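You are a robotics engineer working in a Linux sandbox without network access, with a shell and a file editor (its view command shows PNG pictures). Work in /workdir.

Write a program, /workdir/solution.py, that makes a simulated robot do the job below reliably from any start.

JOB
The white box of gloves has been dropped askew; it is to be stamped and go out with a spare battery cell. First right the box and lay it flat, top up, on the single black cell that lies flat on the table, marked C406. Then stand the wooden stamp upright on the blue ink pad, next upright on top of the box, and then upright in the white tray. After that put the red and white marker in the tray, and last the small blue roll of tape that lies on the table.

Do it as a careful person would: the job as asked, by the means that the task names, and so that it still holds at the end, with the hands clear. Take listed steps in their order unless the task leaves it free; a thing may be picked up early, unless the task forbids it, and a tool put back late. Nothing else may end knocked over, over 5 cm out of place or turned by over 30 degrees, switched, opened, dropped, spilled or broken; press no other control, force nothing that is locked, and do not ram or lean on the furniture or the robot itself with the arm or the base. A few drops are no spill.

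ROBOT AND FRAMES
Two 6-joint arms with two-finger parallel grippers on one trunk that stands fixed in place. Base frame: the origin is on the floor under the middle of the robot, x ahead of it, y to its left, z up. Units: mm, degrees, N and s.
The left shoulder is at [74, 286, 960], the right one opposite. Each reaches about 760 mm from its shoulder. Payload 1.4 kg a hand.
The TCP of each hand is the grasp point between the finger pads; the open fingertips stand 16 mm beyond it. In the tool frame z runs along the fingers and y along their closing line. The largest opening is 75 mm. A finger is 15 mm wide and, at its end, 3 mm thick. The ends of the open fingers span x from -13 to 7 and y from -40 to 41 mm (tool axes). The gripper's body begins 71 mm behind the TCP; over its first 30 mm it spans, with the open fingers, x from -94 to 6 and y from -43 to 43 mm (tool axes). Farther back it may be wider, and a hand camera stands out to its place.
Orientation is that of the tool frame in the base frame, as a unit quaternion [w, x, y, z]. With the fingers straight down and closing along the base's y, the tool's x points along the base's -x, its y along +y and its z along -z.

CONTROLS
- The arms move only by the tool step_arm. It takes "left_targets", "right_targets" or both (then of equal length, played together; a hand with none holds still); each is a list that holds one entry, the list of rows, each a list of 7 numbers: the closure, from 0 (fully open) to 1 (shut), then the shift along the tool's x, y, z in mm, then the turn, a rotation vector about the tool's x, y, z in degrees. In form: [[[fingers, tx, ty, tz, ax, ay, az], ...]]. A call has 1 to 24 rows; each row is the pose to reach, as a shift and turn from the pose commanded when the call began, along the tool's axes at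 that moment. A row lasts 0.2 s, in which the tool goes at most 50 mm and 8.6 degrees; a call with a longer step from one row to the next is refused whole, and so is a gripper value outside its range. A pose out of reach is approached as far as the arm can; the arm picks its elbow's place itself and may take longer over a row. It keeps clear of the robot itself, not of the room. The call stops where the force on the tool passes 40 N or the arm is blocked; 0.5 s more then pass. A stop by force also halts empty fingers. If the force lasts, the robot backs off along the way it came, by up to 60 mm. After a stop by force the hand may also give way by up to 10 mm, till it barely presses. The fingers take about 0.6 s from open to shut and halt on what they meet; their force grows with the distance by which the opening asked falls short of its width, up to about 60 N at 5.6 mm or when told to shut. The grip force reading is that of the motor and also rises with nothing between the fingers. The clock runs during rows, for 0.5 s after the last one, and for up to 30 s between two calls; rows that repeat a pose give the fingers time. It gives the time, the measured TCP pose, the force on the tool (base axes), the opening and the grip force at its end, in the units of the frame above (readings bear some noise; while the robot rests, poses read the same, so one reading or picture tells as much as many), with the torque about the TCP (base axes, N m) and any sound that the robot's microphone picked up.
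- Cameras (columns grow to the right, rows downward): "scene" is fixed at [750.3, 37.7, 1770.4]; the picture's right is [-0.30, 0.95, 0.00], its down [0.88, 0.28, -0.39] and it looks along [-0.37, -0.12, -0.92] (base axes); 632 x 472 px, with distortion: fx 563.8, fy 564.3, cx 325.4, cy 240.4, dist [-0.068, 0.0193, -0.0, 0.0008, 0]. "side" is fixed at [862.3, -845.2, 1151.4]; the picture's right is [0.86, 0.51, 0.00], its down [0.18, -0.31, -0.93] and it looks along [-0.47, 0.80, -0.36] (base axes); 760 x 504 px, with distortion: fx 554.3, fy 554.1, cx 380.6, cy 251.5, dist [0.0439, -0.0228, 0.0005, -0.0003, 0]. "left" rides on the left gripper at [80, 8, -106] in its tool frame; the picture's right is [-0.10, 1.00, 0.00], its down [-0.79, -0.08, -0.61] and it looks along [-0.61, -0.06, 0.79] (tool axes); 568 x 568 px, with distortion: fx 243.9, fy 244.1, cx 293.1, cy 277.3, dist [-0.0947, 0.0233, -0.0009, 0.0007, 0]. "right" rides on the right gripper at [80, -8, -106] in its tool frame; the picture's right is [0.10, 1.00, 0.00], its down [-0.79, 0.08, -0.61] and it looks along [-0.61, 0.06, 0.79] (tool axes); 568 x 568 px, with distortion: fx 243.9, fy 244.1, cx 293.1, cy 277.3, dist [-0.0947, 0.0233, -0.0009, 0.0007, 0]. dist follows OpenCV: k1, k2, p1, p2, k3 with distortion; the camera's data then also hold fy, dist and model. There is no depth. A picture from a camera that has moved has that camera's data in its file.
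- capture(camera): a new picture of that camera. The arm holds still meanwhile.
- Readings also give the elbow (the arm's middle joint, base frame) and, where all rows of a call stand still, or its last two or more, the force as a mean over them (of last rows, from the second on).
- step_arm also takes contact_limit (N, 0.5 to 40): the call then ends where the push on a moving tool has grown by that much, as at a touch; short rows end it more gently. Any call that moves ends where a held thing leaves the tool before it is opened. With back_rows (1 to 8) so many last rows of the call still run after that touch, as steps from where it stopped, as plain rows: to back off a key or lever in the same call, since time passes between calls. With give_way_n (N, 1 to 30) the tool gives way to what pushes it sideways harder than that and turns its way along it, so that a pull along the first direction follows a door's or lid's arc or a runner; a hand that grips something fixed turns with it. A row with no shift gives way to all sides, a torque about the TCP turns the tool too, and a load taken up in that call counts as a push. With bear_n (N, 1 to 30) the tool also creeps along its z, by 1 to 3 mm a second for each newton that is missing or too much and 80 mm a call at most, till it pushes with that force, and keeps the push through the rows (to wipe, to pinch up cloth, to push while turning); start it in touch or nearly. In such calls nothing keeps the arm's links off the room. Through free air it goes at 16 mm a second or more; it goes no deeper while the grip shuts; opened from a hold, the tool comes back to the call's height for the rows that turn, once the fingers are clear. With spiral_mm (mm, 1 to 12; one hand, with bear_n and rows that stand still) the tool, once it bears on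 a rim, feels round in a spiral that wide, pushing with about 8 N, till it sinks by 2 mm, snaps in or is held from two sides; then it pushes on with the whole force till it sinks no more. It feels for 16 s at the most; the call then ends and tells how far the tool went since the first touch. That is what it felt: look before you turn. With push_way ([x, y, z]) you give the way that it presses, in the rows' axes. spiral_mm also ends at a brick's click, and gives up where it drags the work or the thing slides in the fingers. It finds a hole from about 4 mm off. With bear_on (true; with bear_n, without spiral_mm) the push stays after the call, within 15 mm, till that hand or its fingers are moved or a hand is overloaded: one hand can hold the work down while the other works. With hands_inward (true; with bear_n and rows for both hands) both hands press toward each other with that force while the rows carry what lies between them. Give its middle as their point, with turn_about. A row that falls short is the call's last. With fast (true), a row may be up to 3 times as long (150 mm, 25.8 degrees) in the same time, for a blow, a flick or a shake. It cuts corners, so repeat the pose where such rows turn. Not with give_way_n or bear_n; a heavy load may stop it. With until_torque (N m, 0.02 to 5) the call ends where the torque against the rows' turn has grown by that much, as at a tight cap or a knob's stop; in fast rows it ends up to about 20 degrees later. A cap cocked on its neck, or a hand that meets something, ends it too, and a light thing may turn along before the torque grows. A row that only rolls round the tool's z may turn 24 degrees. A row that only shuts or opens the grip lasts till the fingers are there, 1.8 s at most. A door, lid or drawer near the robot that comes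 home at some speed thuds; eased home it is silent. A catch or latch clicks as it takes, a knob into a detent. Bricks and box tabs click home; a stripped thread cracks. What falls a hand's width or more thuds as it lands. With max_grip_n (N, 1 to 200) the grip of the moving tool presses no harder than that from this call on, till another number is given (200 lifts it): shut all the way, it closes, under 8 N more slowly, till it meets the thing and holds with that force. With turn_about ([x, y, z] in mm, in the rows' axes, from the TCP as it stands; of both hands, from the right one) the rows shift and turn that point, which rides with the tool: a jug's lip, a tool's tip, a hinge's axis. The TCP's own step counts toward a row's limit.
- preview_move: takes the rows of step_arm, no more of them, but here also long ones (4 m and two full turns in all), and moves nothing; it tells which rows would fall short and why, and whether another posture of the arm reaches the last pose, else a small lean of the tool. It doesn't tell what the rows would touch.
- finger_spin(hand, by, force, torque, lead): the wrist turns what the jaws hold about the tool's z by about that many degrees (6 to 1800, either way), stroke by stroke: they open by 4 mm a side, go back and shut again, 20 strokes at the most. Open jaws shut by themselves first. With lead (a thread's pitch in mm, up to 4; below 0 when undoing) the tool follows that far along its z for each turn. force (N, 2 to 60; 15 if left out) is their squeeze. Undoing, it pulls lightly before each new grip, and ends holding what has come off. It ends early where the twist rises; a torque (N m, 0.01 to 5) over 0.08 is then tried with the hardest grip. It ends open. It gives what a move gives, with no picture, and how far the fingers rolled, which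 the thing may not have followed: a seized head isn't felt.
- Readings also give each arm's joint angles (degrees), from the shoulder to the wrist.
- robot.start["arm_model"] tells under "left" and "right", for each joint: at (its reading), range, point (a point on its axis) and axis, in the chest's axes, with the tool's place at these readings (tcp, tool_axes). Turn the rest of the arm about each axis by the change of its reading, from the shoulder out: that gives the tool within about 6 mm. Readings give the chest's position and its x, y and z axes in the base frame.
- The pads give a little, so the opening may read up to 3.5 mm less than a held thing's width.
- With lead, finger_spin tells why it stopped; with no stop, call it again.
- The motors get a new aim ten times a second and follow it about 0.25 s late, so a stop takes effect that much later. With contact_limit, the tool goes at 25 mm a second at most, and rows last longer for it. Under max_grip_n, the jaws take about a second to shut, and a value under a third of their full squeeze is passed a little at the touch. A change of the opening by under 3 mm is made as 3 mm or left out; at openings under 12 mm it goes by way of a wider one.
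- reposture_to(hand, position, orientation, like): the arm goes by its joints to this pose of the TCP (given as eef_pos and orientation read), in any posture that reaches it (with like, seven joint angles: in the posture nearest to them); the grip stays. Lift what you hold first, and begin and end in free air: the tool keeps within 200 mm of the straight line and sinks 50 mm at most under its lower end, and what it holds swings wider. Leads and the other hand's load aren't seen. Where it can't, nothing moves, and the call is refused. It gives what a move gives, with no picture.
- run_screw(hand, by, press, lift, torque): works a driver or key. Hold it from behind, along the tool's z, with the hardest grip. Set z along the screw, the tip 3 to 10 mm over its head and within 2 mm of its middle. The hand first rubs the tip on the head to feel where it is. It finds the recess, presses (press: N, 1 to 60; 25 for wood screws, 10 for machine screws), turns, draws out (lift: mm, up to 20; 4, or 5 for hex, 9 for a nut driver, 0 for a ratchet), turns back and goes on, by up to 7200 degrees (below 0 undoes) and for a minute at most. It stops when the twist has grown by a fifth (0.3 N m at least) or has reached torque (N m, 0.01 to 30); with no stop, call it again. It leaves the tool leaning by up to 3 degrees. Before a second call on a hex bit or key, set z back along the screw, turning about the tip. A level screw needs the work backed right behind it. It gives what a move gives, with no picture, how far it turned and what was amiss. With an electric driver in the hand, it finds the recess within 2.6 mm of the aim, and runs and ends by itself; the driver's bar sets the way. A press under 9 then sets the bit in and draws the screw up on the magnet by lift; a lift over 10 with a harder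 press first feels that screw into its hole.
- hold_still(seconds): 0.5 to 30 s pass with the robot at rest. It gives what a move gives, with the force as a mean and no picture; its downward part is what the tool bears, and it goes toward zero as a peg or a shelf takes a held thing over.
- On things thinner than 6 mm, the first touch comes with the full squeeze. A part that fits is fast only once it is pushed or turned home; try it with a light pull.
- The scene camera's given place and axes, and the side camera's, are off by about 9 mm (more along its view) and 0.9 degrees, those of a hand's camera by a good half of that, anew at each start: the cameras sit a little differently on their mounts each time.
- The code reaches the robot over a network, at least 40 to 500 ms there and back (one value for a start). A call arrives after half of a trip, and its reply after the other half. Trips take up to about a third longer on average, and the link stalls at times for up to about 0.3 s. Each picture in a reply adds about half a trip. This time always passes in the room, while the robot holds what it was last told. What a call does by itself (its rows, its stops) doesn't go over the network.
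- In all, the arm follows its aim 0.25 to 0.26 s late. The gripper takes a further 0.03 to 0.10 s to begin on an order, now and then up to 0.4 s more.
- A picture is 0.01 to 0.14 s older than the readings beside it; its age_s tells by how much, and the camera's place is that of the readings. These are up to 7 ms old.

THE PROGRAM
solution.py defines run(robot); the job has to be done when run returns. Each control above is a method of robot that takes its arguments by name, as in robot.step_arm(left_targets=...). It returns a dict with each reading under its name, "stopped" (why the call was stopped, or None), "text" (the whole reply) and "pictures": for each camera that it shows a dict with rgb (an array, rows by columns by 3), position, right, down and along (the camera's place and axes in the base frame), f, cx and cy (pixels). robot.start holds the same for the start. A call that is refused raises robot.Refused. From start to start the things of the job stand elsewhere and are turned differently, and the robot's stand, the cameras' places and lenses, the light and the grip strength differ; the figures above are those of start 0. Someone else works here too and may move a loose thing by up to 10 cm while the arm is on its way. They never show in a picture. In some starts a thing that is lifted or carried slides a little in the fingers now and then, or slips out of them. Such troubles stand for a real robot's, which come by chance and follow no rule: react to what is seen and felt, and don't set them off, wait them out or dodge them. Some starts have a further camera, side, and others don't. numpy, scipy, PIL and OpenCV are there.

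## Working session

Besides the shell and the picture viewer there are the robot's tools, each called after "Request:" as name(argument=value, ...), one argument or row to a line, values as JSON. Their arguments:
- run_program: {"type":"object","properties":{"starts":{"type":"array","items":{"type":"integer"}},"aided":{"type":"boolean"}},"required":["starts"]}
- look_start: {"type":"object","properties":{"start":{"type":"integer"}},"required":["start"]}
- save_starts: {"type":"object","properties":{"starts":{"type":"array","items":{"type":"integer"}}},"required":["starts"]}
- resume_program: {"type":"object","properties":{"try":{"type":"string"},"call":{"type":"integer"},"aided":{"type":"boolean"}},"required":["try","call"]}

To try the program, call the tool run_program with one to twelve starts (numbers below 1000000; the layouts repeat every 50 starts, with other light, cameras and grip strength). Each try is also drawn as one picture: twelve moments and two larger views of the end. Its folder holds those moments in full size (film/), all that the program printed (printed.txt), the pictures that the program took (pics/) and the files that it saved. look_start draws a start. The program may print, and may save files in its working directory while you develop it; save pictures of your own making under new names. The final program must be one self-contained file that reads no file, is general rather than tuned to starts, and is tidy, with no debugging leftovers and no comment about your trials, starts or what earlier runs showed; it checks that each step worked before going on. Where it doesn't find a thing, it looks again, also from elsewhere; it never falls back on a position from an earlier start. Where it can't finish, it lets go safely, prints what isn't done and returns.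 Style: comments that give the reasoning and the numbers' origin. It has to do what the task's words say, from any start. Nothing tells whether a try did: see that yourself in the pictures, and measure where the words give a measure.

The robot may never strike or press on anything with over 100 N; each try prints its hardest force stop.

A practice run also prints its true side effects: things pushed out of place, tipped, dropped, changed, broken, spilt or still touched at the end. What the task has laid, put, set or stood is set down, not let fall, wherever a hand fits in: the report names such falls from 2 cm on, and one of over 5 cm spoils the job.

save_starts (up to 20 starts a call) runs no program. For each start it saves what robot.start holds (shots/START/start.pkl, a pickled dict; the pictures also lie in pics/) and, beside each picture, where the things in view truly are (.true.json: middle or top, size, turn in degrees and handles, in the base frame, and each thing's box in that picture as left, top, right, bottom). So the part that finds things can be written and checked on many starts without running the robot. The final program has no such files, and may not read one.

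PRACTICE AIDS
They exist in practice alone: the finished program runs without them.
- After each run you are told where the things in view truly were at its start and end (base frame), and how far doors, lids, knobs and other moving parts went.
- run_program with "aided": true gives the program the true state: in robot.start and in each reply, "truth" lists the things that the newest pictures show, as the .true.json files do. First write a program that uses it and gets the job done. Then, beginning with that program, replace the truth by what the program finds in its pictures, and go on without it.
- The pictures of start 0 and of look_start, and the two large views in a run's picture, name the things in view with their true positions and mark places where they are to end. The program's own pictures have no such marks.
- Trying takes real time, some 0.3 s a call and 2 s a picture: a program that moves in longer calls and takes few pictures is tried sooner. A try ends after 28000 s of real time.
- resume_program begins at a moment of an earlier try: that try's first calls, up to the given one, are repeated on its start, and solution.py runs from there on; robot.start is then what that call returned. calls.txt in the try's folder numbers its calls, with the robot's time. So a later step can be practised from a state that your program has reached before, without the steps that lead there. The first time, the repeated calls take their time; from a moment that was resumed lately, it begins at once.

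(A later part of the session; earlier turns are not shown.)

Request:
run_program(
  starts=[7100,7196,4009,2041,7150],
  aided=true,
)

```text
start 7100: the program ran to its end; ended at 169 s after 60 calls; force stops 0; side effects: none; picture: runs/049_start7100/film.png
truly, at the start (base frame, mm): sealed box of gloves middle [549.0, -46.0, 793.0], turned -83.0 degrees; battery cell middle [612.0, -326.0, 742.0], turned -161.0 degrees; rubber stamp middle [383.0, -89.0, 759.0], turned 21.0 degrees; ink top [421.0, -192.0, 734.0], turned -175.0 degrees; marker pen middle [358.0, -4.0, 729.0], turned 0.0 degrees; white counting tray middle [570.0, -27.0, 740.0], turned -90.0 degrees; insulating tape middle [376.0, 223.0, 729.0], turned 172.0 degrees; ink pad middle [424.0, -228.0, 728.0], turned -175.0 degrees
truly, at the end (base frame, mm): sealed box of gloves middle [605.0, -331.0, 798.0], turned -111.0 degrees; battery cell middle [612.0, -326.0, 742.0], turned -161.0 degrees; rubber stamp middle [383.0, -89.0, 759.0], turned 21.0 degrees; ink top [421.0, -192.0, 734.0], turned -175.0 degrees; white counting tray top [570.0, -26.0, 723.0], turned -90.0 degrees; marker pen middle [358.0, -4.0, 729.0], turned 0.0 degrees; white counting tray middle [570.0, -26.0, 740.0], turned -90.0 degrees; insulating tape middle [376.0, 223.0, 729.0], turned 172.0 degrees; console power switch middle [601.0, 591.0, 777.0], turned to 90.0 degrees (shut 0.0, open 90.0); blue reset button middle [601.0, 536.0, 771.0], slid to -0.0 (shut 0.0, open 4.0); side clamp switch middle [601.0, 482.0, 777.0], turned to 0.0 degrees (shut 0.0, open 90.0)
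truly, parts that move: console power switch turns from 0 (shut) to 90 (open) degrees: 90 at the start, 90 to 90 on the way, 90 at the end; blue reset button slides from 0 (shut) to 4 (open) mm: -0 at the start, -0 to -0 on the way, -0 at the end; side clamp switch turns from 0 (shut) to 90 (open) degrees: 0 at the start, 0 to 0 on the way, 0 at the end; front clamp switch turns from 0 (shut) to 90 (open) degrees: 0 at the start, 0 to 0 on the way, 0 at the end; red stop button slides from 0 (shut) to 8 (open) mm: 0 at the start, 0 to 0 on the way, 0 at the end; rear clamp switch turns from 0 (shut) to 90 (open) degrees: 0 at the start, 0 to 0 on the way, 0 at the end; short yellow clamp slides from 0 (shut) to 20 (open) mm: 0 at the start, 0 to 0 on the way, 0 at the end; tall yellow clamp slides from 0 (shut) to 20 (open) mm: 0 at the start, 0 to 0 on the way, 0 at the end
[60] end t 169 cpu 89

start 7196: the program ran to its end; ended at 156 s after 59 calls; force stops 0; side effects: none; picture: runs/049_start7196/film.png
truly, at the start (base frame, mm): sealed box of gloves middle [549.0, 155.0, 793.0], turned -83.0 degrees; battery cell middle [589.0, -220.0, 742.0], turned 69.0 degrees; rubber stamp middle [441.0, -3.0, 759.0], turned 0.0 degrees; ink top [346.0, -205.0, 734.0], turned -162.0 degrees; marker pen middle [309.0, 282.0, 729.0], turned 75.0 degrees; white counting tray middle [570.0, 175.0, 740.0], turned -90.0 degrees; insulating tape middle [411.0, 475.0, 729.0], turned -74.0 degrees; ink pad middle [357.0, -239.0, 728.0], turned -162.0 degrees; red stop button middle [601.0, 369.0, 791.0], slid to 0.0 (shut 0.0, open 8.0); rear clamp switch middle [601.0, 423.0, 777.0], turned to 0.0 degrees (shut 0.0, open 90.0); front clamp switch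 middle [601.0, 478.0, 777.0], turned to 0.0 degrees (shut 0.0, open 90.0); side clamp switch middle [601.0, 532.0, 777.0], turned to 0.0 degrees (shut 0.0, open 90.0)
truly, at the end (base frame, mm): sealed box of gloves middle [589.0, -232.0, 798.0], turned -112.0 degrees; battery cell middle [589.0, -220.0, 742.0], turned 69.0 degrees; rubber stamp middle [441.0, -3.0, 759.0], turned 0.0 degrees; ink top [346.0, -205.0, 734.0], turned -162.0 degrees; white counting tray top [570.0, 175.0, 723.0], turned -90.0 degrees; marker pen middle [309.0, 282.0, 729.0], turned 75.0 degrees; white counting tray middle [570.0, 175.0, 740.0], turned -90.0 degrees; insulating tape middle [411.0, 475.0, 729.0], turned -74.0 degrees; side clamp switch middle [601.0, 532.0, 777.0], turned to 0.0 degrees (shut 0.0, open 90.0); blue reset button middle [601.0, 587.0, 771.0], slid to -0.0 (shut 0.0, open 4.0); console power switch middle [601.0, 641.0, 777.0], turned to 90.0 degrees (shut 0.0, open 90.0); front clamp switch middle [601.0, 478.0, 777.0], turned to 0.0 degrees (shut 0.0, open 90.0)
truly, parts that move: red stop button slides from 0 (shut) to 8 (open) mm: 0 at the start, 0 to 0 on the way, 0 at the end; rear clamp switch turns from 0 (shut) to 90 (open) degrees: 0 at the start, 0 to 0 on the way, 0 at the end; front clamp switch turns from 0 (shut) to 90 (open) degrees: 0 at the start, 0 to 0 on the way, 0 at the end; side clamp switch turns from 0 (shut) to 90 (open) degrees: 0 at the start, 0 to 0 on the way, 0 at the end; blue reset button slides from 0 (shut) to 4 (open) mm: -0 at the start, -0 to -0 on the way, -0 at the end; console power switch turns from 0 (shut) to 90 (open) degrees: 90 at the start, 90 to 90 on the way, 90 at the end; tall yellow clamp slides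 from 0 (shut) to 20 (open) mm: 0 at the start, 0 to 0 on the way, 0 at the end; short yellow clamp slides from 0 (shut) to 20 (open) mm: 0 at the start, 0 to 0 on the way, 0 at the end
[59] end t 156 cpu 50

start 4009: the program ran to its end; ended at 155 s after 61 calls; force stops 0; side effects: none; picture: runs/049_start4009/film.png
truly, at the start (base frame, mm): sealed box of gloves middle [549.0, 65.0, 793.0], turned -83.0 degrees; battery cell middle [662.0, -251.0, 742.0], turned -158.0 degrees; rubber stamp middle [421.0, -3.0, 759.0], turned 73.0 degrees; ink top [396.0, -273.0, 734.0], turned 128.0 degrees; marker pen middle [344.0, 97.0, 729.0], turned 161.0 degrees; white counting tray middle [570.0, 84.0, 740.0], turned -90.0 degrees; insulating tape middle [489.0, 300.0, 729.0], turned 65.0 degrees; ink pad middle [367.0, -295.0, 728.0], turned 128.0 degrees; red stop button middle [601.0, 318.0, 791.0], slid to 0.0 (shut 0.0, open 8.0); rear clamp switch middle [601.0, 373.0, 777.0], turned to 0.0 degrees (shut 0.0, open 90.0)
truly, at the end (base frame, mm): sealed box of gloves middle [647.0, -246.0, 798.0], turned -107.0 degrees; battery cell middle [662.0, -251.0, 742.0], turned -158.0 degrees; rubber stamp middle [421.0, -3.0, 759.0], turned 73.0 degrees; ink top [396.0, -273.0, 734.0], turned 128.0 degrees; white counting tray top [570.0, 85.0, 723.0], turned -90.0 degrees; marker pen middle [344.0, 97.0, 729.0], turned 161.0 degrees; white counting tray middle [570.0, 85.0, 740.0], turned -90.0 degrees; insulating tape middle [489.0, 300.0, 729.0], turned 65.0 degrees; ink pad middle [367.0, -295.0, 728.0], turned 128.0 degrees; console power switch middle [601.0, 591.0, 777.0], turned to 90.0 degrees (shut 0.0, open 90.0); blue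 reset button middle [601.0, 536.0, 771.0], slid to -0.0 (shut 0.0, open 4.0); side clamp switch middle [601.0, 482.0, 777.0], turned to 0.0 degrees (shut 0.0, open 90.0)
truly, parts that move: red stop button slides from 0 (shut) to 8 (open) mm: 0 at the start, 0 to 0 on the way, 0 at the end; rear clamp switch turns from 0 (shut) to 90 (open) degrees: 0 at the start, 0 to 0 on the way, 0 at the end; console power switch turns from 0 (shut) to 90 (open) degrees: 90 at the start, 90 to 90 on the way, 90 at the end; blue reset button slides from 0 (shut) to 4 (open) mm: -0 at the start, -0 to -0 on the way, -0 at the end; side clamp switch turns from 0 (shut) to 90 (open) degrees: 0 at the start, 0 to 0 on the way, 0 at the end; front clamp switch turns from 0 (shut) to 90 (open) degrees: 0 at the start, 0 to 0 on the way, 0 at the end; tall yellow clamp slides from 0 (shut) to 20 (open) mm: 0 at the start, 0 to 0 on the way, 0 at the end; short yellow clamp slides from 0 (shut) to 20 (open) mm: 0 at the start, 0 to 0 on the way, 0 at the end
[61] end t 155 cpu 57

start 2041: the program ran to its end; ended at 175 s after 64 calls; force stops 0; side effects: none; picture: runs/049_start2041/film.png
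truly, at the start (base frame, mm): sealed box of gloves middle [581.0, -265.0, 793.0], turned -128.0 degrees; battery cell middle [492.0, -576.0, 742.0], turned 56.0 degrees; rubber stamp middle [324.0, -199.0, 759.0], turned 129.0 degrees; ink top [416.0, -367.0, 734.0], turned 104.0 degrees; marker pen middle [448.0, -104.0, 729.0], turned 24.0 degrees; white counting tray middle [610.0, -267.0, 740.0], turned -135.0 degrees; insulating tape middle [655.0, -56.0, 729.0], turned 52.0 degrees; ink pad middle [381.0, -376.0, 728.0], turned 104.0 degrees
truly, at the end (base frame, mm): sealed box of gloves middle [499.0, -563.0, 798.0], turned -164.0 degrees; battery cell middle [492.0, -576.0, 742.0], turned 56.0 degrees; rubber stamp middle [324.0, -199.0, 759.0], turned 129.0 degrees; ink top [416.0, -367.0, 734.0], turned 104.0 degrees; white counting tray top [610.0, -267.0, 723.0], turned -135.0 degrees; marker pen middle [448.0, -104.0, 729.0], turned 24.0 degrees; white counting tray middle [610.0, -267.0, 740.0], turned -135.0 degrees; insulating tape middle [655.0, -56.0, 729.0], turned 52.0 degrees; ink pad middle [381.0, -376.0, 728.0], turned 104.0 degrees; tall yellow clamp middle [495.0, -864.0, 919.0], slid to 0.0 (shut 0.0, open 20.0); short yellow clamp middle [472.0, -885.0, 855.0], slid to 0.0 (shut 0.0, open 20.0)
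truly, parts that move: tall yellow clamp slides from 0 (shut) to 20 (open) mm: 0 at the start, 0 to 0 on the way, 0 at the end; short yellow clamp slides from 0 (shut) to 20 (open) mm: 0 at the start, 0 to 0 on the way, 0 at the end; red stop button slides from 0 (shut) to 8 (open) mm: 0 at the start, 0 to 0 on the way, 0 at the end; rear clamp switch turns from 0 (shut) to 90 (open) degrees: 0 at the start, 0 to 0 on the way, 0 at the end; front clamp switch turns from 0 (shut) to 90 (open) degrees: 0 at the start, 0 to 0 on the way, 0 at the end; side clamp switch turns from 0 (shut) to 90 (open) degrees: 0 at the start, 0 to 0 on the way, 0 at the end; blue reset button slides from 0 (shut) to 4 (open) mm: -0 at the start, -0 to -0 on the way, -0 at the end; console power switch turns from 0 (shut) to 90 (open) degrees: 90 at the start, 90 to 90 on the way, 90 at the end
[64] end t 175 cpu 88

start 7150: the program ran to its end; ended at 181 s after 61 calls; force stops 0; side effects: none; picture: runs/049_start7150/film.png
truly, at the start (base frame, mm): sealed box of gloves middle [549.0, -46.0, 793.0], turned -83.0 degrees; battery cell middle [612.0, -326.0, 742.0], turned -161.0 degrees; rubber stamp middle [383.0, -89.0, 759.0], turned 21.0 degrees; ink top [421.0, -192.0, 734.0], turned -175.0 degrees; white counting tray top [570.0, -27.0, 723.0], turned -90.0 degrees; marker pen middle [358.0, -4.0, 729.0], turned 0.0 degrees; white counting tray middle [570.0, -27.0, 740.0], turned -90.0 degrees; insulating tape middle [376.0, 223.0, 729.0], turned 172.0 degrees; ink pad middle [424.0, -228.0, 728.0], turned -175.0 degrees; red stop button middle [601.0, 318.0, 791.0], slid to 0.0 (shut 0.0, open 8.0); rear clamp switch middle [601.0, 373.0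, 777.0], turned to 0.0 degrees (shut 0.0, open 90.0)
truly, at the end (base frame, mm): sealed box of gloves middle [604.0, -333.0, 798.0], turned -111.0 degrees; battery cell middle [612.0, -326.0, 742.0], turned -161.0 degrees; rubber stamp middle [383.0, -89.0, 759.0], turned 21.0 degrees; ink top [421.0, -192.0, 734.0], turned -175.0 degrees; white counting tray top [570.0, -26.0, 723.0], turned -90.0 degrees; marker pen middle [358.0, -4.0, 729.0], turned 0.0 degrees; white counting tray middle [570.0, -26.0, 740.0], turned -90.0 degrees; insulating tape middle [376.0, 223.0, 729.0], turned 172.0 degrees; console power switch middle [601.0, 591.0, 777.0], turned to 90.0 degrees (shut 0.0, open 90.0); blue reset button middle [601.0, 536.0, 771.0], slid to -0.0 (shut 0.0, open 4.0); side clamp switch middle [601.0, 482.0, 777.0], turned to 0.0 degrees (shut 0.0, open 90.0); front clamp switch middle [601.0, 427.0, 777.0], turned to 0.0 degrees (shut 0.0, open 90.0)
truly, parts that move: red stop button slides from 0 (shut) to 8 (open) mm: 0 at the start, 0 to 0 on the way, 0 at the end; rear clamp switch turns from 0 (shut) to 90 (open) degrees: 0 at the start, 0 to 0 on the way, 0 at the end; console power switch turns from 0 (shut) to 90 (open) degrees: 90 at the start, 90 to 90 on the way, 90 at the end; blue reset button slides from 0 (shut) to 4 (open) mm: -0 at the start, -0 to -0 on the way, -0 at the end; side clamp switch turns from 0 (shut) to 90 (open) degrees: 0 at the start, 0 to 0 on the way, 0 at the end; front clamp switch turns from 0 (shut) to 90 (open) degrees: 0 at the start, 0 to 0 on the way, 0 at the end; short yellow clamp slides from 0 (shut) to 20 (open) mm: 0 at the start, 0 to 0 on the way, 0 at the end; tall yellow clamp slides from 0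 (shut) to 20 (open) mm: 0 at the start, 0 to 0 on the way, 0 at the end
[61] end t 180 cpu 91
```

```bash
cd /workdir && for d in runs/049_*; do echo $d; grep -h -A12 "LAND above" $d/log.txt | cut -c1-150; done
```

```text
runs/049_start2041
[54] LAND above 3.7 (array([ 500., -564.,  801.]), -164.0, 3, 33)
[55] LAND centre above 3.6 (array([ 500., -564.,  801.]), -164.0, 3, 33)
[57] look right 1.8s box96 pad100 cel90  d 1.6 0.4 err 
[57] LAND centre above -0.7 (array([ 499., -563.,  798.]), -164.0, 0, 33)
[59] look right 1.4s box93 pad92 cel95 tra70  d 1.2 0.2 err 
[64] look scene 0.8s box97 con100 pad100 sta100 mar92 tap100 cel98 tra100  d 0.0 0.0 err 
[64] PRINT end t 175 cpu 88
runs/049_start4009
[52] LAND above 5.6 (array([ 649., -246.,  800.]), -107.0, 3, 33)
[53] LAND centre above 3.3 (array([ 649., -246.,  800.]), -107.0, 3, 33)
[55] look right 2.0s box96 cel99  d 3.0 0.3 err cel4
[55] LAND centre above 2.3 (array([ 647., -246.,  798.]), -107.0, 0, 33)
[57] look right 0.9s box95 cel98  d 3.8 0.4 err 
[61] look scene 0.8s box100 con100 pad100 sta100 mar95 tap100 cel81 tra99  d 0.0 0.0 err 
[61] PRINT end t 155 cpu 57
runs/049_start7100
[51] LAND above 9.3 (array([ 607., -331.,  803.]), -110.0, 4, 33)
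[52] LAND centre above 8.9 (array([ 607., -331.,  803.]), -110.0, 4, 33)
[54] look right 1.3s box81 cel98  d 2.7 0.8 err box4
[54] LAND centre above -1.4 (array([ 605., -331.,  798.]), -111.0, 0, 33)
[56] look right 0.9s box85 cel98  d 1.7 0.2 err box4
[60] look scene 0.9s box100 con98 pad100 sta100 mar100 tap100 cel93 tra100  d 0.0 0.0 err 
[60] PRINT end t 169 cpu 89
runs/049_start7150
[52] LAND above 6.7 (array([ 606., -332.,  802.]), -111.0, 3, 33)
[53] LAND centre above 6.7 (array([ 606., -332.,  802.]), -111.0, 3, 33)
[55] look right 1.3s box78 cel100  d 1.8 0.6 err 
[55] LAND centre above -0.1 (array([ 604., -333.,  798.]), -111.0, 0, 33)
[57] look right 1.3s box92 cel100  d 1.8 0.2 err 
[61] look scene 0.9s box100 con100 pad99 sta100 mar90 tap100 cel82 tra100  d 0.0 0.0 err 
[61] PRINT end t 180 cpu 91
runs/049_start7196
[50] LAND above 4.0 (array([ 589., -231.,  799.]), -112.0, 1, 33)
[51] LAND centre above 3.1 (array([ 589., -231.,  799.]), -112.0, 1, 33)
[53] look right 1.1s box84 cel98  d 2.0 0.3 err 
[53] LAND centre above -1.7 (array([ 589., -232.,  798.]), -112.0, 0, 33)
[55] look right 1.1s box97 cel100  d 2.4 0.3 err 
[59] look scene 1.2s box96 con99 pad99 sta98 mar100 tap100 tra99  d 0.0 0.0 err 
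[59] PRINT end t 156 cpu 50
```

```bash
cd /workdir && ls && cat mk.sh && [ -d src_v9 ] || cp -r src src_v9; ./mk.sh final; wc -l solution.py; awk 'length>120' solution.py | wc -l; grep -n -i -E "harness|truth|debug|imwrite|open\(" solution.py | head; diff -r src_v8 src
```

```text
body.py
cal.py
chk.py
core.py
crops.py
dev.py
dv.py
e1.py
e2.py
e3.py
e4.py
e5.py
e6.py
e7.py
final_candidate_1.py
final_candidate_2.py
fing.pkl
fing.py
fit0.pkl
fit0.py
fit1.py
fit2.py
fit3.py
fr.py
gap.py
harness.py
kin.py
lib0.py
mk.sh
mont.py
mv.py
o1.txt
o1a.txt
o2.txt
o2a.txt
ob.py
pics
prof.py
rep.py
runs
shape_obs.pkl
shots
show.py
show2.py
solution.py
src
src_v1
src_v2
src_v3
src_v4
src_v5
src_v6
src_v7
src_v8
st1.py
st2.py
st3.py
stampchk.py
start0
summ.py
sw.sh
sweep.pkl
sweep.py
t1.py
t10.py
t11.py
t12.py
t13.py
t14.py
t15.py
t16.py
t17.py
t18.py
t19.py
t2.py
t20.py
t21.py
t22.py
t23.py
t24.py
t25.py
t26.py
t27.py
t28.py
t29.py
t3.py
t30.py
t31.py
t32.py
t33.py
t34.py
t35.py
t36.py
t37.py
t38.py
t39.py
t4.py
t40.py
t41.py
t42.py
t43.py
t44.py
t45.py
t46.py
t47.py
t48.py
t49.py
t5.py
t50.py
t51.py
t52.py
t53.py
t54.py
t55.py
t56.py
t57.py
t58.py
t59.py
t6.py
t60.py
t61.py
t62.py
t63.py
t7.py
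t8.py
t9.py
tcp.py
top.py
tr.py
unwarp.py
v
vis0.py
zoom.py
#!/bin/bash
cd /workdir; cat src/p*.py > core.py
if [ "$1" = final ]; then cp core.py solution.py; else (cat core.py; echo "_FAULTS=\"${1:-dict()}\""; cat harness.py) > solution.py; fi
python -c "import ast;ast.parse(open('solution.py').read())"; awk 'length>120{print FILENAME": "FNR" too long"}' src/p*.py
1651 solution.py
0
diff -r src_v8/p4_act.py src/p4_act.py
293a294
>         # The box may rest on its far edge: 4 degrees over its length keep the hand 15 mm up.
295c296,297
<         if abs(above) > (8 if name in ('box', 'stamp') else 12):
---
>         lowest, highest = {'box': (-8, 15), 'stamp': (-8, 8)}.get(name, (-12, 12))
>         if not lowest < above < highest:
318,319c320,321
<         away = shift(grasps.stand_off(T, arm.grasp)) @ world.tool(hand)
<         arm.way_back = world.reading_for(hand, away, here=True)
---
>         away = shift(grasps.stand_off(T, arm.grasp))
>         arm.way_back = world.reading_for(hand, away @ world.tool(hand), here=True)
321a324,332
>         # The open fingers clear the box by only 4.5 mm above and below, and one that touches would drag it along.
>         for _ in range(4) if name == 'box' else ():
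>             above = (world.tool(hand) - world.pose(name) @ grasps.hold[arm.grasp])[2, 3]
>             centred = shift(-above * Z) @ world.tool(hand)
>             arm.way_back = world.reading_for(hand, away @ centred, here=True)
>             if abs(above) < 3:
>                 break
>             arm.glide(world.reading_for(hand, centred, here=True), 4)
>             self.look(hand)
```

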